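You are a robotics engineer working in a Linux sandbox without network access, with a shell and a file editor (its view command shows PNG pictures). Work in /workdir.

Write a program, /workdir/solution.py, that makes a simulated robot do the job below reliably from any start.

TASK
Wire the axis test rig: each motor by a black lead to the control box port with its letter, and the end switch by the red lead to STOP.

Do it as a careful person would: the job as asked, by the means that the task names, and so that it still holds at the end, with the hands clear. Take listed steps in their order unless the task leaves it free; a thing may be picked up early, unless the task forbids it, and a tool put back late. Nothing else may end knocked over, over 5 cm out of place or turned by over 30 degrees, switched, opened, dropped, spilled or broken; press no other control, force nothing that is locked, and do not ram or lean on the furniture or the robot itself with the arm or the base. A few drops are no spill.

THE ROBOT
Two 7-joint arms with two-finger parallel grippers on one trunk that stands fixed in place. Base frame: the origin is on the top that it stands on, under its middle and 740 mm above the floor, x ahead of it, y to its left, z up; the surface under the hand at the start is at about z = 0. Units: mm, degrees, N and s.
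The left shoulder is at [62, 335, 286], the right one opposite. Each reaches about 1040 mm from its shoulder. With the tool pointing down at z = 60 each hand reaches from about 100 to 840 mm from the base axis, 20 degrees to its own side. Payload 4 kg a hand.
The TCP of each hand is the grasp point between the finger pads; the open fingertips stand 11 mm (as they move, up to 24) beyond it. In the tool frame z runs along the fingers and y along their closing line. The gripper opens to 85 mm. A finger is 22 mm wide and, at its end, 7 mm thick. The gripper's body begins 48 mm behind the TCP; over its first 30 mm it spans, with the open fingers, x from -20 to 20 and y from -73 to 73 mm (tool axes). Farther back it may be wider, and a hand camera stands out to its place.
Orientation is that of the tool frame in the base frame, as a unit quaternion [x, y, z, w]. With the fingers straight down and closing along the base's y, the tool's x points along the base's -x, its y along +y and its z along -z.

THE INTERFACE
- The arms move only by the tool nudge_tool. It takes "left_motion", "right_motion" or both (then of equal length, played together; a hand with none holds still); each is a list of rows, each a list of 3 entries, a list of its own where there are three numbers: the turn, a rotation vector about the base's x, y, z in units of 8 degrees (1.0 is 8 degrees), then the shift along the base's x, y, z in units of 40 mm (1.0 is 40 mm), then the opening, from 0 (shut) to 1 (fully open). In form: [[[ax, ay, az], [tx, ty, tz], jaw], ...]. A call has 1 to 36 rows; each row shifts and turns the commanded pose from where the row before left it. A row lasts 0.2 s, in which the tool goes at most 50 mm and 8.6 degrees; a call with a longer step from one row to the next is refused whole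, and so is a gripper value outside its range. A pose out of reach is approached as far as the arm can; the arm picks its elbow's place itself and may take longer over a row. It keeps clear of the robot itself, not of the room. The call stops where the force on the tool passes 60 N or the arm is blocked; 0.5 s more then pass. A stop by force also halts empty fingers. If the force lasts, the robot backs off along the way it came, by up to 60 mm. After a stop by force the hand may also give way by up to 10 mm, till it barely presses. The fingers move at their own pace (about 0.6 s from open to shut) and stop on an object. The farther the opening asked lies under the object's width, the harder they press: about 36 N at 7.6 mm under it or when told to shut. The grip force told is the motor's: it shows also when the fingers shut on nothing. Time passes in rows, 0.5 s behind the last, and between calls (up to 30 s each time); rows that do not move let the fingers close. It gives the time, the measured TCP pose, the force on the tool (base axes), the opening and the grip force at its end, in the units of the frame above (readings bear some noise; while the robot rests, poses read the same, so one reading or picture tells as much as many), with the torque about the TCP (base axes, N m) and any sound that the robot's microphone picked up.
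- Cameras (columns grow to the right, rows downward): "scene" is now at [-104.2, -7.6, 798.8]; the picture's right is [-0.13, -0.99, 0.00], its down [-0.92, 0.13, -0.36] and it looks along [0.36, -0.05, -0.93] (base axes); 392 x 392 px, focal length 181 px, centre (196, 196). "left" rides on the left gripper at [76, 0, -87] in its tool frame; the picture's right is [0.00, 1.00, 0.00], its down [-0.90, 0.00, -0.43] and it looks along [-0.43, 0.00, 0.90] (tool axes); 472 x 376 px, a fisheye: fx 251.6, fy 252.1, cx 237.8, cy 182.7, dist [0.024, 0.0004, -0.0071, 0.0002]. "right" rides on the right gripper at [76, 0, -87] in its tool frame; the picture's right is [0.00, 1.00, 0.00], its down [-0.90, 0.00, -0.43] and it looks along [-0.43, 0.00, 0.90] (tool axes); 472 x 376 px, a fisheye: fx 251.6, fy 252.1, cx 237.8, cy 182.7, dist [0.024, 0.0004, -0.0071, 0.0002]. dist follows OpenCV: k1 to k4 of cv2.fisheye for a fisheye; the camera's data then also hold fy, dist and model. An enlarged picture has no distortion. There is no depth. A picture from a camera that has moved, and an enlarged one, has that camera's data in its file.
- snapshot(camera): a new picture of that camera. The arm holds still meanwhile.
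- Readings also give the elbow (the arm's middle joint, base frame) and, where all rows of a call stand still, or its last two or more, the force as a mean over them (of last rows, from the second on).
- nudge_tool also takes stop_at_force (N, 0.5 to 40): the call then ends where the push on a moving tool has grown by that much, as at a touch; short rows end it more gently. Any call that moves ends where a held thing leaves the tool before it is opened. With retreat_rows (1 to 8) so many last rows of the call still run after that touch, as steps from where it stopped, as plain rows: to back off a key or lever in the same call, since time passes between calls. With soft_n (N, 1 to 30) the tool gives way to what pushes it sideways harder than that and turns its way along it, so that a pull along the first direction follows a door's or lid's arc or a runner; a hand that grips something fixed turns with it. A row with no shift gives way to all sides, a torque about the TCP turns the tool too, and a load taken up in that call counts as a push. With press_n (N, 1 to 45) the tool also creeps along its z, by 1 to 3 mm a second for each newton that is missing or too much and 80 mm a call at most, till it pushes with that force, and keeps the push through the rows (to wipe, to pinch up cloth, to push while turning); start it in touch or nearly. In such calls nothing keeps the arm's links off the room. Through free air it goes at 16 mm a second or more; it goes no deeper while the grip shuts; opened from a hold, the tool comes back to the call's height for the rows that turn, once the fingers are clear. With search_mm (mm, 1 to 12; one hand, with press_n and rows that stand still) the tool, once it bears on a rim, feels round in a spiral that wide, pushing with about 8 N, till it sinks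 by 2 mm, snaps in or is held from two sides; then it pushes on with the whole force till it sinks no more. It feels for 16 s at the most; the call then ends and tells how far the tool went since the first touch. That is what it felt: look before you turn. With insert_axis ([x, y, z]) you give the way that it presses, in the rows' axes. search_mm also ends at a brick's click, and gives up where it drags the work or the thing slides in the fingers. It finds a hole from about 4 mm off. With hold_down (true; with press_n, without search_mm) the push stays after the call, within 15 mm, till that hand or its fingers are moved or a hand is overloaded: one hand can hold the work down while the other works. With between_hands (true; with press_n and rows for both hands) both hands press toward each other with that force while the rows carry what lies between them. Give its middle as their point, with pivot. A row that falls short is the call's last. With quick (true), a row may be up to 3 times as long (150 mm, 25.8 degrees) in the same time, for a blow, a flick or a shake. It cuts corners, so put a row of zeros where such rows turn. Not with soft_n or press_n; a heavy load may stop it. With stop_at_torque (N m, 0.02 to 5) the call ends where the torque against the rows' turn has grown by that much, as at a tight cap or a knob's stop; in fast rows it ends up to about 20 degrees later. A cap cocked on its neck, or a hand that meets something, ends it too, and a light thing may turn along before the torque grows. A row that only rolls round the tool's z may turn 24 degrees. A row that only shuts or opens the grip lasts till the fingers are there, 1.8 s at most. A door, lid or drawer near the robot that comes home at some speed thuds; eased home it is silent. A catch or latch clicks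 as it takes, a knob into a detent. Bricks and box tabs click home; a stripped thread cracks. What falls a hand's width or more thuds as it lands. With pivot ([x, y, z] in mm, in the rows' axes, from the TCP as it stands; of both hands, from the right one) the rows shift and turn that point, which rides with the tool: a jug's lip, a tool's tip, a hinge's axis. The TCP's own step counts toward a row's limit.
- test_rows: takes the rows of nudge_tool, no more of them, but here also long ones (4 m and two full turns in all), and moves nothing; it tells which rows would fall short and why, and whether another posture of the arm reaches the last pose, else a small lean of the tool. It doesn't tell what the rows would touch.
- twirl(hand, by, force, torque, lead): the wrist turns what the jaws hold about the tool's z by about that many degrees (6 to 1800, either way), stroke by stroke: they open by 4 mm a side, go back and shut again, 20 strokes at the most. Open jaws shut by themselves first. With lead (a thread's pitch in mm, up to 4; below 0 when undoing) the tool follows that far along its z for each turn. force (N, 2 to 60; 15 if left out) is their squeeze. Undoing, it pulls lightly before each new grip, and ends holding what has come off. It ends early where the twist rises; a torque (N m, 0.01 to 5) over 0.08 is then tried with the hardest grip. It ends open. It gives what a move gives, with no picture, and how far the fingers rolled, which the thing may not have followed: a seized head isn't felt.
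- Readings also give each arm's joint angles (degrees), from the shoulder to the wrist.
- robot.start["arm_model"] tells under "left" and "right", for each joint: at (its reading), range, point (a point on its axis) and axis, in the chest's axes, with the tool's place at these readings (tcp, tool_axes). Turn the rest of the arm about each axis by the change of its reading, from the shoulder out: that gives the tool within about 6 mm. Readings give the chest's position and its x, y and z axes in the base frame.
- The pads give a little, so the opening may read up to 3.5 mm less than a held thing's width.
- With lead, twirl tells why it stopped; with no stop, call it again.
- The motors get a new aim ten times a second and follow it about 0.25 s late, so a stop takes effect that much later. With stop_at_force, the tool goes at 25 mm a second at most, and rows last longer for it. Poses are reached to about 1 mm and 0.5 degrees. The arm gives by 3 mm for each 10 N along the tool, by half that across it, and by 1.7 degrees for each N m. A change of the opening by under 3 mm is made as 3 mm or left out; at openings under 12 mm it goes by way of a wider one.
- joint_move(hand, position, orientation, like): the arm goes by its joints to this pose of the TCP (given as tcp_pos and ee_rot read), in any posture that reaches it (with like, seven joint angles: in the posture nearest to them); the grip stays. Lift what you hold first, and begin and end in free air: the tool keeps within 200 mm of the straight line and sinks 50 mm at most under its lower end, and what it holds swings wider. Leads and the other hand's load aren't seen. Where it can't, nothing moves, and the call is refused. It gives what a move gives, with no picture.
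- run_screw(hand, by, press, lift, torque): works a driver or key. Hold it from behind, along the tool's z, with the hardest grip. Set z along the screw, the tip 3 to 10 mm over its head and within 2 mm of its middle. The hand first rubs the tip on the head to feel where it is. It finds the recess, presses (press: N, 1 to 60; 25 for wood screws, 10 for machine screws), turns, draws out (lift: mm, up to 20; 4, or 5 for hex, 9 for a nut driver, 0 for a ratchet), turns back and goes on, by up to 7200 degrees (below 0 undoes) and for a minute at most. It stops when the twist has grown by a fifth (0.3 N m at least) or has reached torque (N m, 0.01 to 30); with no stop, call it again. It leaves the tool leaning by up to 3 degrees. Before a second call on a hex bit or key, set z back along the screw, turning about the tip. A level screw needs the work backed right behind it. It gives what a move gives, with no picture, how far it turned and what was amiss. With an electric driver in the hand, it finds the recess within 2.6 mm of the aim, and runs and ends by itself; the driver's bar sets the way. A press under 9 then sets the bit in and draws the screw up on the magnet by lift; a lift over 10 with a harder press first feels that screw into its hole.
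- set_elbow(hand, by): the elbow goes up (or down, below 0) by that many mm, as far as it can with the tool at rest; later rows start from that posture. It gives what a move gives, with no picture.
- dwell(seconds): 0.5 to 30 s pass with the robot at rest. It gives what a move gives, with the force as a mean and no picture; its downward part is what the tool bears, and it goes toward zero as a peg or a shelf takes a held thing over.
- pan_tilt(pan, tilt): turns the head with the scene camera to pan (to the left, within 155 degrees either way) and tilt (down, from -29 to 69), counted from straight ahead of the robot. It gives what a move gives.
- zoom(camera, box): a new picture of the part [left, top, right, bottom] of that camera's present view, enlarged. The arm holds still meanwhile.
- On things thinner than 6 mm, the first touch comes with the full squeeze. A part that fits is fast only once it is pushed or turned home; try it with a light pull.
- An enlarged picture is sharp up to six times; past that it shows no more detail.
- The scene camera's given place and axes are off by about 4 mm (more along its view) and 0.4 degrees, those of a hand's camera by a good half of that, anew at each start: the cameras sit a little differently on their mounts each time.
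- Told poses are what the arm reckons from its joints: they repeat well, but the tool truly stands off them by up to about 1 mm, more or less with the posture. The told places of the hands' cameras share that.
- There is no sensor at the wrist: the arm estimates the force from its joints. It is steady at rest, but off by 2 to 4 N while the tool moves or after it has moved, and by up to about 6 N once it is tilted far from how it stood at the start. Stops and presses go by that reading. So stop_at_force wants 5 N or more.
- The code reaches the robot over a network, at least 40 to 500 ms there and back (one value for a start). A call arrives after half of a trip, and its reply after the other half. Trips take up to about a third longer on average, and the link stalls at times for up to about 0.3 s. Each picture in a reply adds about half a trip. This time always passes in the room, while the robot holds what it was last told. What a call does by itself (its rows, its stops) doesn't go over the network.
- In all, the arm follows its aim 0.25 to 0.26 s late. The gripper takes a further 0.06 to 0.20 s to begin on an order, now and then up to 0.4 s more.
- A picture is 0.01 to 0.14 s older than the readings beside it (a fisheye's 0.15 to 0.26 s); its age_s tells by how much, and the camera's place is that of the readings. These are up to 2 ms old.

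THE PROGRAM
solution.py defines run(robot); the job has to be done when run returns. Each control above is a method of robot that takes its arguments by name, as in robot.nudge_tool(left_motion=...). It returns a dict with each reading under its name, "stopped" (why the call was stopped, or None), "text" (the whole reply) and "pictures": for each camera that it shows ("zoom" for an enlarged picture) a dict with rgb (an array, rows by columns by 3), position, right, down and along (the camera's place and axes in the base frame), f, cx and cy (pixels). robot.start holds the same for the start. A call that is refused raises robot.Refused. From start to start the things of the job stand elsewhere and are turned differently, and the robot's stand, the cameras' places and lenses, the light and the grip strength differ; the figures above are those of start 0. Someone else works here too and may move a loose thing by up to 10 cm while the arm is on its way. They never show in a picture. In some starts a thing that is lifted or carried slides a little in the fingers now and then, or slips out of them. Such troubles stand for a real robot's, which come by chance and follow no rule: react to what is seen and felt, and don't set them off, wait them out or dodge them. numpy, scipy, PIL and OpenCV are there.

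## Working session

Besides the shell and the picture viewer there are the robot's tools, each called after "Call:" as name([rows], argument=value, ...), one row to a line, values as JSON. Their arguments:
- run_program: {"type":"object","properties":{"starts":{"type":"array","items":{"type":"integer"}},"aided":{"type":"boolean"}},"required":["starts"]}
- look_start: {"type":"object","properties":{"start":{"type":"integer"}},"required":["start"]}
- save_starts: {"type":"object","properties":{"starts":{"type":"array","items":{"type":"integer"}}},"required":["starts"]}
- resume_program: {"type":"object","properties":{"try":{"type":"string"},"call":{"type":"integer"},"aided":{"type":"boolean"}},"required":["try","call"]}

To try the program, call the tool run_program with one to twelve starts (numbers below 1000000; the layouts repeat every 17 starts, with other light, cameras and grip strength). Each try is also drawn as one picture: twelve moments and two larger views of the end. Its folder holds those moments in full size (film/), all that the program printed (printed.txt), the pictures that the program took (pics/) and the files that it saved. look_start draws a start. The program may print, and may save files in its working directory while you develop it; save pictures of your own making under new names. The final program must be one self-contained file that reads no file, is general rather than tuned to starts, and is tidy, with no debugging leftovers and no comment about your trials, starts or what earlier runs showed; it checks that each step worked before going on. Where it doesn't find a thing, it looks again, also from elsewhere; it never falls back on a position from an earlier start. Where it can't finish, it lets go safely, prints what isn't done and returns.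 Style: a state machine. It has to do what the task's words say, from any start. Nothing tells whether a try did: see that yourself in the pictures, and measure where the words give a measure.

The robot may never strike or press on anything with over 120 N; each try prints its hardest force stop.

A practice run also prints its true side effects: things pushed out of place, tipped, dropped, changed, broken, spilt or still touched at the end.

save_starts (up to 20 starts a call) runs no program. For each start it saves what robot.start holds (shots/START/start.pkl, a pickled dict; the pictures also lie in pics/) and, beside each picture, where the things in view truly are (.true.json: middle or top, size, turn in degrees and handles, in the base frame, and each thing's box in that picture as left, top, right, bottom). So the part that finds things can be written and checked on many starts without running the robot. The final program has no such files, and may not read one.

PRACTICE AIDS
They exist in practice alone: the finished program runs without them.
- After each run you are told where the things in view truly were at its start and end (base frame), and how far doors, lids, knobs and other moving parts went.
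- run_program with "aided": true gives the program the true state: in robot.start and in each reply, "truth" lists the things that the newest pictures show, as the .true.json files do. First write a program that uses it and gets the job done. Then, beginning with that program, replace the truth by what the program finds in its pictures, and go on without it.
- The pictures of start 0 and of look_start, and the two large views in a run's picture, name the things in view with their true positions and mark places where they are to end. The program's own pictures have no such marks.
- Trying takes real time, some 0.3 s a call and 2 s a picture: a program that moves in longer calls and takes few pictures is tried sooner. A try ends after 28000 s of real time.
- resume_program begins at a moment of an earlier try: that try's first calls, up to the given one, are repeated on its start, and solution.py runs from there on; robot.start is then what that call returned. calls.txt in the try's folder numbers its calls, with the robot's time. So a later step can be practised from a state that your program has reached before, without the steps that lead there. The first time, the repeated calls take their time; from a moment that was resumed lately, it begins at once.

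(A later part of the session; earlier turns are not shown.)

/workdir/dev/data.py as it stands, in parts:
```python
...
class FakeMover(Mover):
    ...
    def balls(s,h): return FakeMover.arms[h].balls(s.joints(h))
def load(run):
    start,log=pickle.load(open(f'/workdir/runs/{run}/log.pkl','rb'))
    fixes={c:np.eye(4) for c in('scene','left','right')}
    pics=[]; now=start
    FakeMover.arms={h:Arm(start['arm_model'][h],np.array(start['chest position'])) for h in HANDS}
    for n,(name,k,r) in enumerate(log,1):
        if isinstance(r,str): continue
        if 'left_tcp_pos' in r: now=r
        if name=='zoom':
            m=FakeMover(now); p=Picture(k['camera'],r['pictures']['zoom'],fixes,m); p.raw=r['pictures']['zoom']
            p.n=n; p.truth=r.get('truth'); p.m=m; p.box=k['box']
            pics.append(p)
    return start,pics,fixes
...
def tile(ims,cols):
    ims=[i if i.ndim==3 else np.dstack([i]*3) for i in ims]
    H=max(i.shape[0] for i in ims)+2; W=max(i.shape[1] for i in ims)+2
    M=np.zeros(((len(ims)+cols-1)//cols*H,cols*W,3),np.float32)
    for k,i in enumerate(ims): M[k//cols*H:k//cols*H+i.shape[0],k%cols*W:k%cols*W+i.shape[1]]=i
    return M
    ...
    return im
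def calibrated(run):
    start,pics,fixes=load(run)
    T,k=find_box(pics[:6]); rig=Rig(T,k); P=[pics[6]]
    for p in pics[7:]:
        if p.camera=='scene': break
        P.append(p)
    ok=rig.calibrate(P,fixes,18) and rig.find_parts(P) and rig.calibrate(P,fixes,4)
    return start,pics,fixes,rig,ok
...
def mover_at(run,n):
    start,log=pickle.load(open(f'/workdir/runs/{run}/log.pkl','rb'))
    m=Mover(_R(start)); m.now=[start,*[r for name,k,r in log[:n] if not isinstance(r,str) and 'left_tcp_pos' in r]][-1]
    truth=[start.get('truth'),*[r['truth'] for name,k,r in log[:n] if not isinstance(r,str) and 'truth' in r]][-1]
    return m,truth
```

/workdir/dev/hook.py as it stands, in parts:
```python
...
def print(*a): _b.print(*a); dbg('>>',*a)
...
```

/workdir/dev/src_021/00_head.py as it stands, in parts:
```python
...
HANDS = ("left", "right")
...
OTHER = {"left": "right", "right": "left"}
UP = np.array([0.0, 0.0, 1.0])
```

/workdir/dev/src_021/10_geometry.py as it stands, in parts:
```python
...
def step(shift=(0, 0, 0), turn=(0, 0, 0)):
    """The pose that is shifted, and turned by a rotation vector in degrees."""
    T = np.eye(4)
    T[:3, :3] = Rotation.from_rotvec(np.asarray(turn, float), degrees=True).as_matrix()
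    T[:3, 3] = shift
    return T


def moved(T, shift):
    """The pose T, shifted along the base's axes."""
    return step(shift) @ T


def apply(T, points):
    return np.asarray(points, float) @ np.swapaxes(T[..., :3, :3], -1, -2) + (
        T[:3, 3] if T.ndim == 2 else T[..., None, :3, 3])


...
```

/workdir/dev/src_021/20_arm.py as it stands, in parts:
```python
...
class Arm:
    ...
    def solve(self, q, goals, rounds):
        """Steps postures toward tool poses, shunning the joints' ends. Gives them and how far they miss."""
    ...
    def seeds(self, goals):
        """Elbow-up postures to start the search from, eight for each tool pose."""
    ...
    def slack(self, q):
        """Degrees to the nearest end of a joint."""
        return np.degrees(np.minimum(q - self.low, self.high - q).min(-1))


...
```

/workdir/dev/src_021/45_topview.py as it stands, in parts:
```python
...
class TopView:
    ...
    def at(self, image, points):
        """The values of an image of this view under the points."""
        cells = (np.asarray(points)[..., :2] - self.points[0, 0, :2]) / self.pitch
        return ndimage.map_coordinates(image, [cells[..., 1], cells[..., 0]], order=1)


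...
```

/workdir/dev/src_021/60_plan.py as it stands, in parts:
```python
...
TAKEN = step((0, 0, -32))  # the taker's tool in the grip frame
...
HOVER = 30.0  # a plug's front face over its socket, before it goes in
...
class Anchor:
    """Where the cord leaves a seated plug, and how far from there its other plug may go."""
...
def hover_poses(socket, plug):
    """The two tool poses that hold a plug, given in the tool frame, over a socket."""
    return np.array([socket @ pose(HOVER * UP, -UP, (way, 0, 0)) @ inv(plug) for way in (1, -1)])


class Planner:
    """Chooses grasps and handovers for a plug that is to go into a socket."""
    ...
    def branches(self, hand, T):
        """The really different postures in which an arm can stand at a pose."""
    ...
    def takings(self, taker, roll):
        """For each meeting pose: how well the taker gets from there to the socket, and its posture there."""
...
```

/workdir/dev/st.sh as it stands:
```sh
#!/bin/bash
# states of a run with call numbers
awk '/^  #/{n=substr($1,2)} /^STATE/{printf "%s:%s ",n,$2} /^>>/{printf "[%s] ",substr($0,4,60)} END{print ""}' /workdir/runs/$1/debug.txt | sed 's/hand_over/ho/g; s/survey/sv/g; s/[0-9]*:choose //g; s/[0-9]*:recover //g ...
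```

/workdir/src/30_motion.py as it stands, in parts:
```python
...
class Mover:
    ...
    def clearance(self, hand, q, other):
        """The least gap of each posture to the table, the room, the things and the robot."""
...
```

Call:
run_program(starts=[6,8,11,12,14,15,0,7], aided=true)

```text
start 6: the program ran to its end; ended at 1827 s after 849 calls; force stops 0; side effects: none; picture: runs/021_start6/film.png
truly, at the start (base frame, mm): black motor lead middle [437.0, 83.0, 7.0]; motor plug middle [417.0, 171.0, 6.0], turned 156.0 degrees; motor plug middle [457.0, 176.0, 6.0], turned 71.0 degrees; black motor lead middle [552.0, -8.0, 4.0]; motor plug middle [497.0, 72.0, 6.0], turned 68.0 degrees; motor plug middle [534.0, 89.0, 6.0], turned 74.0 degrees; black motor lead middle [74.0, -174.0, 3.0]; motor plug middle [166.0, -151.0, 6.0], turned -174.0 degrees; motor plug middle [171.0, -190.0, 6.0], turned 37.0 degrees; red switch lead middle [351.0, 45.0, 8.0]; switch plug middle [342.0, 103.0, 6.0], turned -88.0 degrees; switch plug middle [382.0, 105.0, 6.0], turned 34.0 degrees; axis test rig middle [185.0, 72.0, 34.0], turned -79.0 degrees; orange t-shirt middle [245.0, -493.0, 30.0], its own corners (two of the hem, then the upper outer ends) [[266.0, -416.0, 2.0], [216.0, -482.0, 5.0], [159.0, -481.0, 1.0], [334.0, -438.0, 1.0]], the middle of its top edge [220.0, -591.0, 9.0], 18% lying open
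truly, at the end (base frame, mm): black motor lead middle [182.0, 107.0, 105.0]; motor plug middle [148.0, 175.0, 79.0], turned -79.0 degrees; motor plug middle [247.0, 114.0, 67.0], turned -81.0 degrees; black motor lead middle [235.0, 61.0, 91.0]; motor plug middle [235.0, 173.0, 67.0], turned 99.0 degrees; motor plug middle [188.0, -37.0, 79.0], turned -78.0 degrees; black motor lead middle [207.0, 87.0, 94.0]; motor plug middle [174.0, 34.0, 79.0], turned 100.0 degrees; motor plug middle [257.0, 56.0, 67.0], turned -81.0 degrees; red switch lead middle [190.0, 25.0, 95.0]; switch plug middle [151.0, 102.0, 61.0], turned 103.0 degrees; switch plug middle [268.0, -4.0, 67.0], turned -80.0 degrees; orange t-shirt middle [245.0, -493.0, 30.0], its own corners (two of the hem, then the upper outer ends) [[266.0, -416.0, 2.0], [216.0, -482.0, 5.0], [159.0, -481.0, 1.0], [334.0, -438.0, 1.0]], the middle of its top edge [220.0, -591.0, 9.0], 18% lying open; yellow towel middle [247.0, 506.0, 19.0], its own corners [[304.0, 453.0, 1.0], [344.0, 527.0, 1.0], [125.0, 539.0, 1.0], [177.0, 376.0, 1.0]], 27% lying open; orange terminal plug middle [312.0, 666.0, 18.0], turned -90.0 degrees; memory stick middle [268.0, 666.0, 28.0], turned -90.0 degrees
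carry: the arm can't take the plug to the socket
carry: the arm can't take the plug to the socket
All leads are wired.
cpu 228.4 calls 849

start 8: the program ran to its end; ended at 9870 s after 5477 calls; force stops 0; side effects: none; picture: runs/021_start8/film.png
truly, at the start (base frame, mm): black motor lead middle [445.0, 131.0, 12.0]; motor plug middle [420.0, 226.0, 6.0], turned 174.0 degrees; motor plug middle [460.0, 226.0, 6.0], turned 133.0 degrees; black motor lead middle [532.0, 47.0, 14.0]; motor plug middle [494.0, 137.0, 6.0], turned -167.0 degrees; motor plug middle [534.0, 143.0, 6.0], turned 139.0 degrees; black motor lead middle [-15.0, -176.0, 8.0]; motor plug middle [71.0, -208.0, 6.0], turned 138.0 degrees; motor plug middle [51.0, -244.0, 6.0], turned -62.0 degrees; red switch lead middle [336.0, 8.0, 13.0]; switch plug middle [323.0, 106.0, 6.0], turned 176.0 degrees; switch plug middle [363.0, 101.0, 6.0], turned 135.0 degrees; axis test rig middle [192.0, 108.0, 34.0], turned -88.0 degrees; orange t-shirt middle [245.0, -443.0, 30.0], its own corners (two of the hem, then the upper outer ends) [[266.0, -366.0, 2.0], [216.0, -432.0, 5.0], [159.0, -431.0, 1.0], [334.0, -388.0, 1.0]], the middle of its top edge [220.0, -541.0, 9.0], 18% lying open
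truly, at the end (base frame, mm): black motor lead middle [226.0, 37.0, 105.0]; motor plug middle [261.0, 81.0, 67.0], turned -90.0 degrees; motor plug middle [176.0, 72.0, 79.0], turned -88.0 degrees; black motor lead middle [193.0, 154.0, 107.0]; motor plug middle [170.0, 216.0, 79.0], turned 90.0 degrees; motor plug middle [258.0, 140.0, 67.0], turned -88.0 degrees; black motor lead middle [222.0, 97.0, 122.0]; motor plug middle [178.0, 0.0, 79.0], turned 92.0 degrees; motor plug middle [257.0, 200.0, 67.0], turned 90.0 degrees; red switch lead middle [228.0, 108.0, 85.0]; switch plug middle [262.0, 21.0, 67.0], turned 93.0 degrees; switch plug middle [162.0, 144.0, 61.0], turned -88.0 degrees; orange t-shirt middle [245.0, -443.0, 30.0], its own corners (two of the hem, then the upper outer ends) [[266.0, -366.0, 2.0], [216.0, -432.0, 5.0], [159.0, -431.0, 1.0], [334.0, -388.0, 1.0]], the middle of its top edge [220.0, -541.0, 9.0], 18% lying open; yellow towel middle [247.0, 556.0, 19.0], its own corners [[304.0, 503.0, 1.0], [344.0, 577.0, 1.0], [125.0, 589.0, 1.0], [177.0, 426.0, 1.0]], 27% lying open; orange terminal plug middle [312.0, 716.0, 18.0], turned -90.0 degrees; memory stick middle [268.0, 716.0, 28.0], turned -90.0 degrees
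measure: the plug's outline is unclear
measure: the plug is not where it was seen
insert: the plug does not go in
present: the hands can't meet
pick_up: the arm can't get down to the plug
carry: the arm can't take the plug to the socket
All leads are wired.
cpu 730.5 calls 5477

start 11: the program ran to its end; ended at 1540 s after 743 calls; force stops 0; side effects: none; picture: runs/021_start11/film.png
truly, at the start (base frame, mm): black motor lead middle [432.0, 193.0, 7.0]; motor plug middle [417.0, 289.0, 6.0], turned -5.0 degrees; motor plug middle [457.0, 288.0, 6.0], turned 51.0 degrees; black motor lead middle [518.0, 170.0, 6.0]; motor plug middle [508.0, 266.0, 6.0], turned 40.0 degrees; motor plug middle [548.0, 264.0, 6.0], turned 41.0 degrees; black motor lead middle [46.0, -198.0, 4.0]; motor plug middle [132.0, -153.0, 6.0], turned -25.0 degrees; motor plug middle [144.0, -191.0, 6.0], turned -23.0 degrees; red switch lead middle [364.0, 109.0, 5.0]; switch plug middle [359.0, 206.0, 6.0], turned 30.0 degrees; switch plug middle [398.0, 201.0, 6.0], turned 26.0 degrees; axis test rig middle [213.0, 56.0, 34.0], turned -100.0 degrees; orange t-shirt middle [245.0, -393.0, 30.0], its own corners (two of the hem, then the upper outer ends) [[266.0, -316.0, 2.0], [216.0, -382.0, 5.0], [159.0, -381.0, 1.0], [334.0, -338.0, 1.0]], the middle of its top edge [220.0, -491.0, 9.0], 18% lying open
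truly, at the end (base frame, mm): black motor lead middle [228.0, 97.0, 93.0]; motor plug middle [214.0, 165.0, 79.0], turned 81.0 degrees; motor plug middle [285.0, 74.0, 67.0], turned -100.0 degrees; black motor lead middle [229.0, -18.0, 96.0]; motor plug middle [189.0, 24.0, 79.0], turned 82.0 degrees; motor plug middle [274.0, 15.0, 67.0], turned -100.0 degrees; black motor lead middle [225.0, 52.0, 134.0]; motor plug middle [177.0, -46.0, 79.0], turned -100.0 degrees; motor plug middle [296.0, 133.0, 67.0], turned -100.0 degrees; red switch lead middle [262.0, 39.0, 102.0]; switch plug middle [192.0, 96.0, 61.0], turned 79.0 degrees; switch plug middle [265.0, -44.0, 67.0], turned -102.0 degrees; orange t-shirt middle [245.0, -393.0, 30.0], its own corners (two of the hem, then the upper outer ends) [[266.0, -316.0, 2.0], [216.0, -382.0, 5.0], [159.0, -381.0, 1.0], [334.0, -338.0, 1.0]], the middle of its top edge [220.0, -491.0, 9.0], 18% lying open; yellow towel middle [247.0, 606.0, 19.0], its own corners [[304.0, 553.0, 1.0], [344.0, 627.0, 1.0], [125.0, 639.0, 1.0], [177.0, 476.0, 1.0]], 27% lying open; orange terminal plug middle [312.0, 766.0, 18.0], turned -90.0 degrees; memory stick middle [268.0, 766.0, 28.0], turned -90.0 degrees
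hand_over: no way for the right arm: it found no way there; nothing moved
All leads are wired.
cpu 188.7 calls 743

start 12: the program ran to its end; ended at 3266 s after 1589 calls; force stops 0; side effects: none; picture: runs/021_start12/film.png
truly, at the start (base frame, mm): black motor lead middle [436.0, 80.0, 5.0]; motor plug middle [420.0, 176.0, 6.0], turned 45.0 degrees; motor plug middle [460.0, 176.0, 6.0], turned 49.0 degrees; black motor lead middle [519.0, -19.0, 6.0]; motor plug middle [491.0, 73.0, 6.0], turned 51.0 degrees; motor plug middle [530.0, 78.0, 6.0], turned 47.0 degrees; black motor lead middle [174.0, -165.0, 4.0]; motor plug middle [265.0, -200.0, 6.0], turned -78.0 degrees; motor plug middle [244.0, -234.0, 6.0], turned -71.0 degrees; red switch lead middle [378.0, 8.0, 5.0]; switch plug middle [358.0, 103.0, 6.0], turned 37.0 degrees; switch plug middle [398.0, 105.0, 6.0], turned 44.0 degrees; axis test rig middle [204.0, 47.0, 34.0], turned -85.0 degrees
truly, at the end (base frame, mm): black motor lead middle [368.0, 108.0, 92.0]; motor plug middle [309.0, 105.0, 80.0], turned 135.0 degrees; motor plug middle [366.0, 170.0, 67.0], turned -45.0 degrees; black motor lead middle [514.0, 86.0, 19.0]; motor plug middle [515.0, 52.0, 9.0], turned -157.0 degrees; motor plug middle [530.0, 166.0, 11.0], turned -159.0 degrees; black motor lead middle [292.0, 170.0, 132.0]; motor plug middle [323.0, 212.0, 67.0], turned 135.0 degrees; motor plug middle [208.0, 207.0, 79.0], turned 134.0 degrees; red switch lead middle [333.0, 99.0, 82.0]; switch plug middle [251.0, 149.0, 61.0], turned 132.0 degrees; switch plug middle [408.0, 127.0, 67.0], turned -48.0 degrees; orange t-shirt middle [245.0, -493.0, 30.0], its own corners (two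 of the hem, then the upper outer ends) [[266.0, -416.0, 2.0], [216.0, -482.0, 5.0], [159.0, -481.0, 1.0], [334.0, -438.0, 1.0]], the middle of its top edge [220.0, -592.0, 9.0], 18% lying open; yellow towel middle [247.0, 506.0, 19.0], its own corners [[304.0, 453.0, 1.0], [344.0, 527.0, 1.0], [125.0, 539.0, 1.0], [178.0, 376.0, 1.0]], 27% lying open; orange terminal plug middle [312.0, 666.0, 18.0], turned -90.0 degrees; memory stick middle [268.0, 666.0, 28.0], turned -90.0 degrees
insert: the plug does not go in
measure: the plug's outline is unclear
measure: the plug lies awkwardly for this hand
measure: the plug's outline is unclear
measure: the plug lies awkwardly for this hand
measure: the plug's outline is unclear
measure: the plug's outline is unclear
unplug: the right arm did not arrive (out of reach)
lay_down: the left arm did not arrive (stopped in row 10 (left hand): the force on the tool changed by as much as was asked; the commanded pose now lies on the row's line, as far along as the tool got)
lay_down: the left arm did not arrive (out of reach)
A plug has come out of its socket.
lay_down: the left arm did not arrive (stopped in row 11 (left hand): the force on the tool changed by as much as was asked; the commanded pose now lies on the row's line, as far along as the tool got)
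lay_down: the left arm did not arrive (stopped in row 10 (left hand): the force on the tool changed by as much as was asked; the commanded pose now lies on the row's line, as far along as the tool got)
lay_down: the left arm did not arrive (stopped in row 4 (left hand): the force on the tool changed by as much as was asked; the commanded pose now lies on the row's line, as far along as the tool got)
lay_down: the left arm did not arrive (stopped in row 4 (left hand): the force on the tool changed by as much as was asked; the commanded pose now lies on the row's line, as far along as the tool got)
A plug has come out of its socket.
A plug has come out of its socket.
measure: the plug's outline is unclear
Not done: 4 plugs are not in their sockets.
cpu 311.1 calls 1589

start 14: the program ran to its end; ended at 1368 s after 703 calls; force stops 0; side effects: none; picture: runs/021_start14/film.png
truly, at the start (base frame, mm): black motor lead middle [414.0, 25.0, 10.0]; motor plug middle [426.0, 123.0, 6.0], turned 153.0 degrees; motor plug middle [463.0, 108.0, 6.0], turned 70.0 degrees; black motor lead middle [499.0, 112.0, 5.0]; motor plug middle [469.0, 206.0, 6.0], turned -44.0 degrees; motor plug middle [508.0, 209.0, 6.0], turned 64.0 degrees; black motor lead middle [165.0, -240.0, 9.0]; motor plug middle [245.0, -281.0, 6.0], turned 29.0 degrees; motor plug middle [224.0, -315.0, 6.0], turned -57.0 degrees; red switch lead middle [345.0, 158.0, 5.0]; switch plug middle [333.0, 255.0, 6.0], turned 35.0 degrees; switch plug middle [373.0, 252.0, 6.0], turned 45.0 degrees; axis test rig middle [191.0, 4.0, 34.0], turned -100.0 degrees; orange t-shirt middle [245.0, -493.0, 30.0], its own corners (two of the hem, then the upper outer ends) [[266.0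, -416.0, 2.0], [216.0, -482.0, 5.0], [159.0, -481.0, 1.0], [334.0, -438.0, 1.0]], the middle of its top edge [220.0, -592.0, 9.0], 18% lying open
truly, at the end (base frame, mm): black motor lead middle [201.0, -36.0, 74.0]; motor plug middle [253.0, -37.0, 67.0], turned -101.0 degrees; motor plug middle [168.0, -28.0, 79.0], turned -101.0 degrees; black motor lead middle [193.0, 38.0, 95.0]; motor plug middle [263.0, 23.0, 67.0], turned -102.0 degrees; motor plug middle [192.0, 113.0, 79.0], turned -99.0 degrees; black motor lead middle [226.0, -18.0, 97.0]; motor plug middle [273.0, 81.0, 67.0], turned -99.0 degrees; motor plug middle [156.0, -99.0, 79.0], turned -100.0 degrees; red switch lead middle [220.0, -20.0, 100.0]; switch plug middle [169.0, 44.0, 61.0], turned 79.0 degrees; switch plug middle [243.0, -96.0, 67.0], turned -101.0 degrees; orange t-shirt middle [245.0, -493.0, 30.0], its own corners (two of the hem, then the upper outer ends) [[266.0, -416.0, 2.0], [216.0, -482.0, 5.0], [159.0, -481.0, 1.0], [334.0, -438.0, 1.0]], the middle of its top edge [220.0, -592.0, 9.0], 18% lying open; yellow towel middle [247.0, 506.0, 19.0], its own corners [[304.0, 453.0, 1.0], [344.0, 527.0, 1.0], [125.0, 539.0, 1.0], [178.0, 376.0, 1.0]], 27% lying open; orange terminal plug middle [312.0, 666.0, 18.0], turned -90.0 degrees; memory stick middle [268.0, 666.0, 28.0], turned -90.0 degrees
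All leads are wired.
cpu 182.5 calls 703

start 15: the program ran to its end; ended at 1481 s after 734 calls; force stops 0; side effects: none; picture: runs/021_start15/film.png
truly, at the start (base frame, mm): black motor lead middle [443.0, 181.0, 6.0]; motor plug middle [416.0, 273.0, 6.0], turned 51.0 degrees; motor plug middle [455.0, 278.0, 6.0], turned 45.0 degrees; black motor lead middle [502.0, 164.0, 19.0]; motor plug middle [512.0, 258.0, 6.0], turned -173.0 degrees; motor plug middle [551.0, 249.0, 6.0], turned 111.0 degrees; black motor lead middle [145.0, -220.0, 16.0]; motor plug middle [208.0, -170.0, 6.0], turned 177.0 degrees; motor plug middle [228.0, -205.0, 6.0], turned -103.0 degrees; red switch lead middle [343.0, 78.0, 5.0]; switch plug middle [327.0, 174.0, 6.0], turned 34.0 degrees; switch plug middle [367.0, 174.0, 6.0], turned 39.0 degrees; axis test rig middle [167.0, 56.0, 34.0], turned -85.0 degrees; orange t-shirt middle [245.0, -393.0, 30.0], its own corners (two of the hem, then the upper outer ends) [[266.0, -316.0, 2.0], [216.0, -382.0, 5.0], [159.0, -381.0, 1.0], [334.0, -338.0, 1.0]], the middle of its top edge [220.0, -491.0, 9.0], 18% lying open
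truly, at the end (base frame, mm): black motor lead middle [155.0, 112.0, 103.0]; motor plug middle [139.0, 162.0, 79.0], turned 97.0 degrees; motor plug middle [231.0, 92.0, 68.0], turned -85.0 degrees; black motor lead middle [199.0, -40.0, 123.0]; motor plug middle [153.0, 18.0, 79.0], turned 95.0 degrees; motor plug middle [237.0, 31.0, 67.0], turned -85.0 degrees; black motor lead middle [189.0, 47.0, 111.0]; motor plug middle [227.0, 151.0, 67.0], turned 95.0 degrees; motor plug middle [159.0, -53.0, 79.0], turned 94.0 degrees; red switch lead middle [178.0, 38.0, 92.0]; switch plug middle [136.0, 90.0, 61.0], turned -85.0 degrees; switch plug middle [243.0, -27.0, 67.0], turned 93.0 degrees; orange t-shirt middle [245.0, -393.0, 30.0], its own corners (two of the hem, then the upper outer ends) [[266.0, -316.0, 2.0], [216.0, -382.0, 5.0], [159.0, -381.0, 1.0], [334.0, -338.0, 1.0]], the middle of its top edge [220.0, -491.0, 9.0], 18% lying open; yellow towel middle [247.0, 606.0, 19.0], its own corners [[304.0, 553.0, 1.0], [344.0, 627.0, 1.0], [125.0, 639.0, 1.0], [177.0, 476.0, 1.0]], 27% lying open; orange terminal plug middle [312.0, 766.0, 18.0], turned -90.0 degrees; memory stick middle [268.0, 766.0, 28.0], turned -90.0 degrees
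All leads are wired.
cpu 179.1 calls 734

start 0: the program ran to its end; ended at 2562 s after 1240 calls; force stops 0; side effects: none; picture: runs/021_start0/film.png
truly, at the start (base frame, mm): black motor lead middle [63.0, -110.0, 11.0]; motor plug middle [75.0, -208.0, 6.0], turned -15.0 degrees; motor plug middle [35.0, -203.0, 6.0], turned 79.0 degrees; black motor lead middle [5.0, -199.0, 14.0]; motor plug middle [-49.0, -279.0, 6.0], turned -73.0 degrees; black motor lead middle [419.0, 231.0, 6.0]; motor plug middle [342.0, 173.0, 6.0], turned 161.0 degrees; motor plug middle [323.0, 209.0, 6.0], turned 161.0 degrees; red switch lead middle [178.0, -171.0, 13.0]; switch plug middle [164.0, -193.0, 6.0], turned 71.0 degrees; switch plug middle [126.0, -181.0, 6.0], turned 27.0 degrees; axis test rig middle [354.0, -158.0, 34.0], turned 101.0 degrees; yellow towel middle [253.0, -606.0, 19.0], its own corners [[196.0, -553.0, 1.0], [156.0, -627.0, 1.0], [375.0, -639.0, 1.0], [322.0, -476.0, 1.0]], 27% lying open
truly, at the end (base frame, mm): black motor lead middle [361.0, 119.0, 10.0]; motor plug middle [421.0, 39.0, 11.0], turned 93.0 degrees; motor plug middle [238.0, 99.0, 7.0], turned -162.0 degrees; black motor lead middle [352.0, -201.0, 99.0]; motor plug middle [355.0, -203.0, 26.0], turned 176.0 degrees; motor plug middle [287.0, -237.0, 67.0], turned -87.0 degrees; black motor lead middle [395.0, -174.0, 53.0]; motor plug middle [286.0, -178.0, 67.0], turned 93.0 degrees; motor plug middle [447.0, -127.0, 22.0], turned -44.0 degrees; red switch lead middle [401.0, 165.0, 17.0]; switch plug middle [414.0, 180.0, 6.0], turned -113.0 degrees; switch plug middle [436.0, 162.0, 10.0], turned -71.0 degrees; folded orange t-shirt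 middle [401.0, 613.0, 31.0], turned 91.0 degrees; folded orange t-shirt middle [395.0, 606.0, 10.0], turned 89.0 degrees; orange t-shirt middle [256.0, 393.0, 30.0], its own corners (two of the hem, then the upper outer ends) [[235.0, 316.0, 2.0], [284.0, 382.0, 5.0], [341.0, 381.0, 1.0], [166.0, 338.0, 1.0]], the middle of its top edge [280.0, 491.0, 9.0], 18% lying open; yellow towel middle [253.0, -606.0, 19.0], its own corners [[196.0, -553.0, 1.0], [156.0, -627.0, 1.0], [375.0, -639.0, 1.0], [322.0, -476.0, 1.0]], 27% lying open
hand_over: the plug is not to be made out in the fingers
measure: the plug lies awkwardly for this hand
measure: the plug's outline is unclear
choose: no red plug is to be had
unplug: the left arm did not arrive (out of reach)
lay_down: the right arm did not arrive (stopped in row 20 (right hand): the force on the tool changed by as much as was asked; the commanded pose now lies on the row's line, as far along as the tool got)
A plug has come out of its socket.
lay_down: the right arm did not arrive (stopped in row 15 (right hand): the force on the tool changed by as much as was asked; the commanded pose now lies on the row's line, as far along as the tool got)
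lay_down: the right arm did not arrive (stopped in row 16 (right hand): the force on the tool changed by as much as was asked; the commanded pose now lies on the row's line, as far along as the tool got)
lay_down: the right arm did not arrive (stopped in row 28 (right hand): the force on the tool changed by as much as was asked; the commanded pose now lies on the row's line, as far along as the tool got)
lay_down: the right arm did not arrive (stopped in row 5 (right hand): the force on the tool changed by as much as was asked; the commanded pose now lies on the row's line, as far along as the tool got)
A plug has come out of its socket.
lay_down: the right arm did not arrive (stopped in row 13 (right hand): the force on the tool changed by as much as was asked; the commanded pose now lies on the row's line, as far along as the tool got)
lay_down: the right arm did not arrive (stopped in row 2 (right hand): the force on the tool changed by as much as was asked; the commanded pose now lies on the row's line, as far along as the tool got)
lay_down: the right arm did not arrive (stopped in row 3 (right hand): the force on the tool changed by as much as was asked; the commanded pose now lies on the row's line, as far along as the tool got)
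lay_down: the right arm did not arrive (stopped in row 3 (right hand): the force on the tool changed by as much as was asked; the commanded pose now lies on the row's line, as far along as the tool got)
carry: the right arm did not arrive (stopped in row 5 (right hand): the force on the tool changed by as much as was asked; the commanded pose now lies on the row's line, as far along as the tool got)
Not done: 8 plugs are not in their sockets.
cpu 211.3 calls 1240

start 7: the program ran to its end; ended at 2628 s after 1190 calls; force stops 1, the hardest at 60 N; side effects: none; picture: runs/021_start7/film.png
truly, at the start (base frame, mm): black motor lead middle [450.0, 257.0, 15.0]; motor plug middle [441.0, 325.0, 6.0], turned -158.0 degrees; motor plug middle [481.0, 328.0, 6.0], turned -60.0 degrees; black motor lead middle [573.0, 120.0, 4.0]; motor plug middle [514.0, 197.0, 6.0], turned 72.0 degrees; motor plug middle [549.0, 216.0, 6.0], turned 80.0 degrees; black motor lead middle [0.0, -119.0, 12.0]; motor plug middle [77.0, -162.0, 6.0], turned 16.0 degrees; motor plug middle [54.0, -196.0, 6.0], turned -90.0 degrees; red switch lead middle [363.0, 201.0, 10.0]; switch plug middle [303.0, 266.0, 6.0], turned -72.0 degrees; switch plug middle [341.0, 279.0, 6.0], turned 110.0 degrees; axis test rig middle [178.0, 52.0, 34.0], turned -83.0 degrees
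truly, at the end (base frame, mm): black motor lead middle [195.0, 56.0, 106.0]; motor plug middle [250.0, 31.0, 67.0], turned 97.0 degrees; motor plug middle [165.0, 14.0, 79.0], turned 99.0 degrees; black motor lead middle [229.0, 149.0, 104.0]; motor plug middle [242.0, 90.0, 67.0], turned 98.0 degrees; motor plug middle [147.0, 157.0, 79.0], turned -83.0 degrees; black motor lead middle [202.0, 61.0, 98.0]; motor plug middle [235.0, 150.0, 67.0], turned 95.0 degrees; motor plug middle [174.0, -57.0, 79.0], turned -81.0 degrees; red switch lead middle [182.0, 18.0, 100.0]; switch plug middle [146.0, 84.0, 61.0], turned -84.0 degrees; switch plug middle [257.0, -29.0, 67.0], turned 99.0 degrees; orange t-shirt middle [245.0, -393.0, 30.0], its own corners (two of the hem, then the upper outer ends) [[266.0, -316.0, 2.0], [216.0, -382.0, 5.0], [159.0, -381.0, 1.0], [334.0, -338.0, 1.0]], the middle of its top edge [220.0, -492.0, 9.0], 18% lying open; yellow towel middle [247.0, 606.0, 19.0], its own corners [[304.0, 553.0, 1.0], [344.0, 627.0, 1.0], [125.0, 639.0, 1.0], [178.0, 476.0, 1.0]], 27% lying open; orange terminal plug middle [312.0, 766.0, 18.0], turned -90.0 degrees; memory stick middle [268.0, 766.0, 28.0], turned -90.0 degrees
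aim_plug: the plug is not to be made out in the fingers
insert: the plug does not go in
insert: the plug does not go in
hand_over: the plug is not to be made out in the fingers
All leads are wired.
cpu 275.2 calls 1190
```

```bash
cd /workdir; for s in 6 11 12 0 7; do echo "== $s"; dev/st.sh 021_start$s | sed 's/did not arrive (stopped in ro[^]]*/guard/g' | cut -c1-2300; done; echo; dev/st.sh 021_start8 | cut -c1-1500;  dev/st.sh 021_start8 | tail -c 900
```

```text
== 6
:find_rig 50:sv 58:me 66:pu 76:pr 78:size_up 85:ho 106:carry 115:aim 118:in 125:rel 129:sv 140:me 148:pu 158:pr 160:ho 181:carry 183:aim 186:in 193:rel 197:sv 208:me 216:pu 226:pr 228:size_up 235:ho 256:carry 265:aim 268:in 275:rel 279:sv 290:me 298:pu 308:pr 310:ho 331:carry 333:aim 336:in 345:rel 349:sv 360:me 368:pu 378:pr 380:size_up 387:ho 408:carry 417:aim 420:in 428:rel 432:sv 443:me 451:pu 461:pr 463:ho 484:carry 486:aim 489:in 497:rel 501:sv 511:me 519:pu 529:pr 531:size_up 538:ho 559:carry [carry: the arm can't take the plug to the socket] 566:lay_down 576:sv 587:me 595:pu 605:pr 607:size_up 614:ho 634:carry [carry: the arm can't take the plug to the socket] 641:lay_down 651:sv 662:me 670:pu 680:pr 682:size_up 689:ho 708:carry 717:aim 720:in 727:rel 731:sv 741:me 749:pu 759:pr 761:ho 782:carry 784:aim 787:in 795:rel 799:sv 810:inspect [All leads are wired.] [cpu 228.4 calls 849] 
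== 11
:find_rig 50:sv 58:me 66:pu 76:pr 78:size_up 85:ho 106:carry 115:aim 118:in 125:rel 129:sv 140:me 148:pu 158:pr 160:ho 181:carry 183:aim 186:in 194:rel 198:sv 208:me 216:pu 226:pr 228:size_up 235:ho 256:carry 265:aim 268:in 275:rel 279:sv 290:me 298:pu 308:pr 310:ho [ho: no way for the right arm: it found no way there; ] 316:lay_down 326:sv 337:me 345:pu 355:pr 357:ho 378:carry 380:aim 383:in 393:rel 397:sv 408:me 416:pu 426:pr 428:size_up 435:ho 456:carry 465:aim 468:in 476:rel 480:sv 491:me 499:pu 509:pr 511:ho 532:carry 534:aim 537:in 542:rel 546:sv 556:me 564:pu 574:pr 576:size_up 583:ho 604:carry 613:aim 616:in 625:rel 629:sv 640:me 648:pu 658:pr 660:ho 681:carry 683:aim 686:in 693:rel 697:sv 707:inspect [All leads are wired.] [cpu 188.7 calls 743] 
== 12
:find_rig 51:sv 59:me 67:pu 77:pr 79:size_up 86:ho 107:carry 116:aim 119:in 126:rel 130:sv 141:me 149:pu 159:pr 161:ho 182:carry 184:aim 187:in 195:rel 199:sv 210:me 218:pu 228:pr 230:size_up 237:ho 258:carry 267:aim 270:in 278:rel 282:sv 293:me 301:pu 311:pr 313:ho 334:carry 336:aim 339:in 347:aim 350:in 360:rel 366:sv 377:me 385:pu 395:pr 397:size_up 404:ho 425:carry 434:aim 437:in 445:rel 449:sv 459:me 467:pu 477:pr 479:ho 500:carry 502:aim 505:in 511:rel 515:sv 525:me 533:pu 543:pr 545:size_up 552:ho 573:carry 582:aim 585:in 592:rel 621:sv 631:me 639:pu 649:pr 651:ho 672:carry 674:aim 677:in 689:aim 692:in 705:aim 708:in 717:aim 720:in [in: the plug does not go in] 730:lay_down 740:sv 751:search 784:me [me: the plug's outline is unclear] 797:sv 805:search 837:me [me: the plug lies awkwardly for this hand] 850:sv 858:search 890:me [me: the plug's outline is unclear] 903:sv 911:search 945:me [me: the plug lies awkwardly for this hand] 958:sv 966:search 1000:me 1008:pu 1018:lay_down 1028:sv 1039:search 1071:me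 [me: the plug's outline is unclear] 1084:sv 1092:search 1129:me [me: the plug's outline is unclear] 1142:sv 1150:unplug [unplug: the right arm did not arrive (out of reach)] 1165:sv 1173:unplug 1180:lay_down [lay_down: the left arm guard] 1182:lay_down [lay_down: the left arm did not arrive (out of reach)] 1185:lay_down 1196:sv 1207:find_rig 1249:look_over 1256:inspect [A plug has come out of its socket.] 1292:look_over 1299:unplug 1306:lay_down [lay_down: the left arm guard] 1308:lay_down [lay_down: the left arm guard] 1311:lay_down [lay_down: the left arm guard] 1313:lay_down [lay_down: the left arm guard] 1326:sv 1334:find_rig 1377:look_over 1384:inspect [A plug has come out of its socket.] [A plug has come out of its socket.] 1421:look_over 1428:me 1436:pu 1446:pr 1448:size_up 1455:ho 1476:carry 1485:aim 1488:in 1493:rel 1497:sv 1508:me 1516:pu 1526:pr 1528:ho 1548:carry 1550:aim 1553:in 1561:rel 1565:sv 1576:me [me: the plug's outline is unclear] 1584:give_up [Not done: 4 plugs are not in their sockets.] [cpu 311.1 calls 1589] 
== 0
:find_rig 54:sv 62:me 70:pu 80:pr 82:size_up 89:ho 110:carry 120:aim 123:in 131:rel 135:sv 146:me 154:pu 164:pr 166:ho 186:carry 188:aim 191:in 198:rel 202:sv 213:me 221:pu 231:pr 233:size_up 240:ho 259:carry 268:aim 271:in 277:rel 281:sv 292:me 300:pu 310:pr 312:ho [ho: the plug is not to be made out in the fingers] 323:lay_down 333:sv 344:search 380:me 388:pu 398:lay_down 408:sv 419:me 427:pu 440:lay_down 450:sv 461:me 469:pu 479:pr 481:ho 501:carry 503:aim 506:in 516:rel 520:sv 531:me 539:pu 549:pr 551:size_up 558:trail 564:me [me: the plug lies awkwardly for this hand] 579:lay_down 590:sv 600:me 608:pu 618:pr 620:size_up 627:trail 633:me [me: the plug's outline is unclear] 646:lay_down 658:sv 669:me 677:pu 687:pr 689:size_up 696:ho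 716:carry 725:aim 728:in 736:rel 746:sv 757:search [choose: no red plug is to be had] 794:sv 802:unplug [unplug: the left arm did not arrive (out of reach)] 817:sv 825:find_rig 869:look_over 876:unplug 883:lay_down [lay_down: the right arm guard] 885:lay_down 896:sv 907:find_rig 952:look_over 959:inspect [A plug has come out of its socket.] 996:look_over 1003:unplug 1010:lay_down [lay_down: the right arm guard] 1012:lay_down [lay_down: the right arm guard] 1014:lay_down [lay_down: the right arm guard] 1016:lay_down [lay_down: the right arm guard] 1028:sv 1036:find_rig 1079:look_over 1086:inspect [A plug has come out of its socket.] 1123:look_over 1130:unplug 1137:lay_down [lay_down: the right arm guard] 1140:lay_down [lay_down: the right arm guard] 1142:lay_down [lay_down: the right arm guard] 1144:lay_down [lay_down: the right arm guard] 1156:sv 1164:me 1172:pu 1182:pr 1184:size_up 1191:ho 1212:carry [carry: the right arm guard] 1222:give_up [Not done: 8 plugs are not in their sockets.] [cpu 211.3 calls 1240] 
== 7
:find_rig 50:sv 58:me 66:pu 76:pr 78:size_up 85:trail 91:me 99:pu 108:pull 123:lay_down 134:sv 145:me 153:pu 163:pr 165:size_up 172:ho 193:carry 203:aim 206:in 216:rel 220:sv 230:me 238:pu 248:pr 250:ho 271:carry 273:aim 276:in 284:rel 288:sv 299:me 307:pu 317:pr 319:size_up 326:ho 347:carry 356:aim [aim: the plug is not to be made out in the fingers] 359:lay_down 369:sv 380:me 388:pu 398:pr 400:size_up 407:ho 427:carry 436:aim 439:in 446:rel 450:sv 461:me 469:pu 479:pr 481:ho 502:carry 504:aim 507:in [in: the plug does not go in] 517:lay_down 527:sv 538:me 546:pu 556:pr 558:ho 578:carry 580:aim 583:in 593:aim 596:in [in: the plug does not go in] 611:lay_down 621:sv 631:me 639:pu 649:pr 651:ho [ho: the plug is not to be made out in the fingers] 661:lay_down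 671:sv 682:me 690:pu 703:pr 705:ho 726:carry 728:aim 731:in 742:rel 746:sv 757:me 765:pu 775:pr 777:size_up 784:ho 804:carry 814:aim 817:in 824:rel 828:sv 839:me 847:pu 857:pr 859:ho 880:carry 882:aim 885:in 891:rel 895:sv 906:me 914:pu 924:pr 926:size_up 933:trail 939:me 947:pu 956:pull 971:lay_down 982:sv 993:me 1001:pu 1011:pr 1013:size_up 1020:ho 1039:carry 1048:aim 1051:in 1058:aim 1061:in 1069:rel 1073:sv 1084:me 1092:pu 1102:pr 1104:ho 1125:carry 1127:aim 1130:in 1136:rel 1140:sv 1151:inspect [All leads are wired.] [cpu 275.2 calls 1190] 

:find_rig 51:sv 59:me 67:pu 77:pr 79:size_up 86:ho 107:carry 116:aim 119:in 127:rel 131:sv 142:me 150:pu 163:pr 165:ho 186:carry 188:aim 191:in 198:rel 202:sv 212:me 220:pu 230:pr 232:size_up 239:ho 260:carry 269:aim 272:in 281:rel 285:sv 296:me 304:pu 314:lay_down 324:sv 335:me 343:pu 353:lay_down 363:sv 374:me 382:pu 392:lay_down 402:sv 413:me 421:pu 431:lay_down 441:sv 451:me 459:pu 469:lay_down 479:sv 490:me 498:pu 508:lay_down 518:sv 529:me 537:pu 547:lay_down 557:sv 568:me 576:pu 586:lay_down 596:sv 607:me 615:pu 625:lay_down 635:sv 646:me 654:pu 664:lay_down 674:sv 685:me 693:pu 703:lay_down 713:sv 724:me 732:pu 745:lay_down 755:sv 766:me 774:pu 784:lay_down 794:sv 805:me 813:pu 823:lay_down 833:sv 843:me 851:pu 861:lay_down 871:sv 882:me 890:pu 900:lay_down 910:sv 921:me 929:pu 939:lay_down 949:sv 960:me 968:pu 978:lay_down 988:sv 998:me 1006:pu 1016:lay_down 1026:sv 1036:me 1044:pu 1054:lay_down 1064:sv 1075:me 1083:pu 1093:lay_down 1103:sv 1114:me 1122:pu 1132:lay_down 1142:sv 1152:me 1160:pu 1170:lay_down 1180:sv 1191:me 1199:pu 1209:lay_down 1219:sv 1230:me 1238:pu 1248:lay_down 1258:sv 1269:me 1277:pu 1287:lay_down 1297:sv 1308:me 1316:pu 1326:lay_down 1336:sv 1347:me 1355:pu 1365:lay_down 1375:sv 1386:me 1394:pu 1404:lay_down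 1414:sv 1425:me 1433:pu 1443:lay_down 1453:sv 1464:me 1472:pu 1482:lay_down 1492:sv 1503:me 1511:pu 1521:lay_down 1531:sv 1542:me 1550:pu 1560:lay_down 1570:sv 1581:me 1589:pu 1599:lay_down 1609:sv 1619:me 1627:pu 1637:lay_down 1647:sv 1658
pu 4768:lay_down 4778:sv 4789:me 4797:pu 4807:pr 4809:ho 4830:carry 4832:aim 4835:in 4844:rel 4850:sv 4861:me 4869:pu 4882:pr 4884:size_up 4891:ho 4910:carry 4919:aim 4922:in [in: the plug does not go in] 4935:lay_down 4945:sv 4956:me 4964:pu 4974:pr [pr: the hands can't meet] 4974:lay_down 4985:sv 4996:me 5004:pu 5014:pr 5016:size_up 5023:ho 5044:carry 5053:aim 5056:in 5067:rel 5071:sv 5082:me 5090:pu 5100:pr 5102:ho 5123:carry 5125:aim 5128:in 5133:rel 5137:sv 5148:me 5156:pu [pu: the arm can't get down to the plug] 5167:sv 5175:me 5183:pu 5196:pr 5198:size_up 5205:ho 5225:carry [carry: the arm can't take the plug to the socket] 5232:lay_down 5242:sv 5252:me 5260:pu 5270:pr 5272:size_up 5279:ho 5299:carry 5308:aim 5311:in 5318:rel 5322:sv 5333:search 5370:me 5378:pu 5388:pr 5390:ho 5410:carry 5412:aim 5415:in 5425:rel 5429:sv 5439:inspect [All leads are wired.] [cpu 730.5 calls 5477] 
```

```bash
cd /workdir; awk '/^  #/{k=substr($1,2)+0} k>=285 && k<=560 && /^(PICK|TARGET|FIT lying|DROP)/' runs/021_start8/debug.txt | cut -c1-150 | grep -v TARGET | head -24; awk '/^  #/{k=substr($1,2)+0} k>=4700 && k<=4800 && /^(PICK|FIT lying|DROP)/' runs/021_start8/debug.txt | cut -c1-150; grep TARGET runs/021_start8/debug.txt | cut -c1-40 | uniq -c; grep RIG runs/021_start8/debug.txt | cut -c1-60
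```

```text
PICK left [395.5  25.    5.5] 0.4999584760148622 True
FIT lying 0.9560439560439561 [ -0.2  -1.    0.   -0.2   0.   -1.    1.   -0.2  -0.2 400.5  23.    7.6]
PICK left [407.5   5.5   5.5] 0.5279374335457756 True
FIT lying 0.958904109589041 [ -0.3  -0.9  -0.   -0.1   0.1  -1.    0.9  -0.3  -0.2 412.5   2.9   7.8]
PICK left [425.5 128.5   5.5] 0.5355586051329753 True
FIT lying 0.971830985915493 [  0.2  -1.   -0.1  -0.2   0.   -1.    1.    0.2  -0.2 430.4 129.3   8. ]
PICK left [409.    7.    5.5] 0.4082318628321807 True
FIT lying 0.9473684210526315 [ -0.4  -0.8   0.4  -0.3  -0.3  -0.9   0.9  -0.5  -0.1 413.6   3.5   9. ]
PICK left [439.   85.    5.5] 0.5217692484219403 True
FIT lying 0.9605263157894737 [ -0.   -1.   -0.   -0.    0.   -1.    1.   -0.   -0.  446.5  84.3   8. ]
PICK left [406.    7.    5.5] 0.6708198575403207 True
FIT lying 0.9540229885057471 [ -0.4  -0.8   0.5  -0.3  -0.4  -0.9   0.9  -0.5  -0.1 411.2   2.6   9.1]
PICK left [439.   82.    5.5] -0.183760222890098 True
FIT lying 0.9722222222222222 [ -0.   -1.   -0.   -0.    0.   -1.    1.   -0.   -0.  446.4  81.4   8.1]
PICK right [440.5  83.5   5.5] 3.1688462345714834 False
FIT lying 0.9873417721518988 [ -0.   -1.    0.   -0.   -0.   -1.    1.   -0.   -0.  447.8  81.6   8.1]
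PICK right [413.5  49.    5.5] 3.26858857828016 False
FIT lying 0.975609756097561 [ -0.2  -1.    0.1  -0.1  -0.1  -1.    1.   -0.3  -0.1 419.   46.5   8.2]
PICK left [383.5 217.    5.5] 0.4942878347602603 True
FIT lying 0.9726027397260274 [  0.7  -0.7  -0.   -0.    0.   -1.    0.7   0.7  -0.  387.6 224.4   8. ]
      1 TARGET [30. 67. 56.] [(np.float64(0.0), 
      1 TARGET [ 36.  -19.   67.7] [(0, None)]
      1 TARGET [-30.  67.  56.] [(np.float64(0.0
    117 TARGET [-108.1  -18.9   67.8] [(0, None)
      3 TARGET [90. 67. 56.] [(np.float64(0.0), 
      1 TARGET [-36.  -29.   49.9] [(0, None)]
      3 TARGET [-90.  67.  56.] [(np.float64(0.0
      1 TARGET [108.2 -18.9  67.4] [(0, None)]
RIG [192.5 108.    0.1] [(array([30., 67., 56.]), array([ 36
```

```bash
cd /workdir; cat > /tmp/q.py <<'E'
exec(open('/workdir/dev/data.py').read())
run='021_start8'
import functools
start,pics,fixes,rig,ok=calibrated(run)
m,truth=mover_at(run,295); m.things=[rig.body]
pickle.dump((start,rig.pose,[(s.colour,s.spot) for s in rig.ports+rig.parts],m.now),open('/tmp/s8.pkl','wb'))
tg=min(rig.parts,key=lambda s:s.spot[0]); print(rig.at(tg)[:3,3])
anchor=Anchor(apply(rig.at(rig.ports[1]),39*UP),240)
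pl=Planner(m,rig.at(tg),anchor,[(0,None)])
for h in HANDS:
  for roll in (0,90):
    hovers=hover_poses(pl.socket,inv(TAKEN)@step(turn=(0,0,roll))); seats=moved(hovers,-HOVER*UP)
    w,q=pl.takings(h,roll)
    print(h,roll,[ (T[:3,0].round(1).tolist(),np.degrees(pl.branches(h,T)).round().tolist()) for T in seats],(w>-5).sum(),len(w),w.max())
    arm=m.arms[h]
    for T in seats:
        q,miss=arm.solve(arm.seeds(T[None])[0],np.tile(T,(8,1,1)),30); print('    miss',miss.round(),'clear',m.clearance(h,q,m.balls(OTHER[h])).round(),'slack',arm.slack(q).round())
E
python /tmp/q.py
```

```text
Shell command timed out.
Tool interaction exceeded 880.0 seconds.
```

```bash

```

```text
(no output)
```

```bash
cd /workdir; pkill -f q.py; free -m; df -h /workdir | tail -1; du -sh runs | tail -1; ls -la runs/021_start8/log.pkl runs/021_start6/log.pkl
```

```text
               total        used        free      shared  buff/cache   available
Mem:            3984         238        3842          13          54        3745
Swap:              0           0           0
/dev/vda        252G  9.0G   73G  12% /
7.4G	runs
-rw-r--r-- 1 agent agent 134611549 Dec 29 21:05 runs/021_start6/log.pkl
-rw-r--r-- 1 agent agent 777465078 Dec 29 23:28 runs/021_start8/log.pkl
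```

```bash
cd /workdir; rm -rf runs/0{01,02,03,04,05,06,07,08,09,10,11,12,13,14}_*/pics runs/020_*/pics; python - <<'E'
s=open('dev/data.py').read()
s=s.replace("def load(run):","def load(run,lo=0,hi=1500):").replace("if name=='zoom':","if name=='zoom' and (n<60 or lo<=n<=hi):").replace("def calibrated(run):\n    start,pics,fixes=load(run)","def calibrated(run,lo=0,hi=0):\n    start,pics,fixes=load(run,lo,hi)")
open('dev/data.py','w').write(s)
import pickle
start,log=pickle.load(open('runs/021_start8/log.pkl','rb'))
log=[(a,b,c if isinstance(c,str) or not 700<n<4700 or a!='zoom' else 'dropped') for n,(a,b,c) in enumerate(log)]
pickle.dump((start,log),open('runs/021_start8/log.pkl','wb'))
E
timeout 300 python /tmp/q.py
```

```text
[169.95 215.35  67.96]
left 0 [([0.0, -1.0, 0.0], []), ([-0.0, 1.0, 0.0], [])] 0 224 -99.0
    miss [ 74.  91.  70.  81.  70.  97.  49. 149.] clear [ 45.  52.  43.  47. -44.  54.  32. -42.] slack [0. 0. 0. 0. 0. 0. 0. 0.]
    miss [91. 67. 81. 67. 97. 86. 84. 49.] clear [ 52.  43.  47.  42.  54. -73. -43.  -3.] slack [0. 0. 0. 0. 0. 0. 0. 0.]
left 90 [([1.0, 0.0, 0.0], []), ([-1.0, -0.0, 0.0], [])] 0 224 -99.0
    miss [ 82. 101.  77.  49.  92. 105.  52.  61.] clear [ 48.  56.  46. -39.  52.  59.  45. -44.] slack [0. 0. 0. 0. 0. 0. 0. 0.]
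    miss [99. 82. 58. 77. 99. 92. 52. 52.] clear [44. 48. 43. 46. 41. 52.  1. 45.] slack [0. 0. 0. 0. 0. 0. 0. 0.]
right 0 [([0.0, -1.0, 0.0], [[52.0, 57.0, -55.0, 78.0, 47.0, 69.0, 161.0], [81.0, 45.0, 5.0, 79.0, -5.0, 56.0, -163.0]]), ([-0.0, 1.0, 0.0], [[71.0, 46.0, -14.0, 79.0, 12.0, 57.0, 5.0], [48.0, 84.0, -101.0, 78.0, 86.0, 102.0, -34.0]])] 155 224 -0.07025728367519864
    miss [  0.   0.   0.   0.   0.   0. 423.   0.] clear [-14.  25.   6.  25. -57.  25. -53.  25.] slack [22. 13. 18. 15. 31. 10.  0. 17.]
    miss [  0.   0.   0.   0.   0.   0.   0. 423.] clear [  5. -14.   5.   5.   5. -57.   5. -53.] slack [58. 59. 53. 61. 60. 55. 17.  0.]
right 90 [([1.0, 0.0, 0.0], [[76.0, 45.0, -4.0, 79.0, 3.0, 56.0, -79.0], [47.0, 83.0, -99.0, 78.0, 85.0, 100.0, -124.0]]), ([-1.0, -0.0, 0.0], [[76.0, 45.0, -4.0, 79.0, 3.0, 56.0, 101.0], [48.0, 66.0, -72.0, 78.0, 62.0, 79.0, 63.0]])] 155 224 0.10027414357545955
    miss [  0.   0.   0. 315.   0.   0.   0. 313.] clear [ 25. -72.  25.  25.  17. -55.  25.  26.] slack [61. 53. 60.  0. 60. 43. 18.  0.]
    miss [176.   0.   0.   0. 175.   0.   0.   0.] clear [-34.   9.   9.   9. -34.   9.   9.   9.] slack [ 0. 61. 38. 60.  0. 60. 17. 18.]
```

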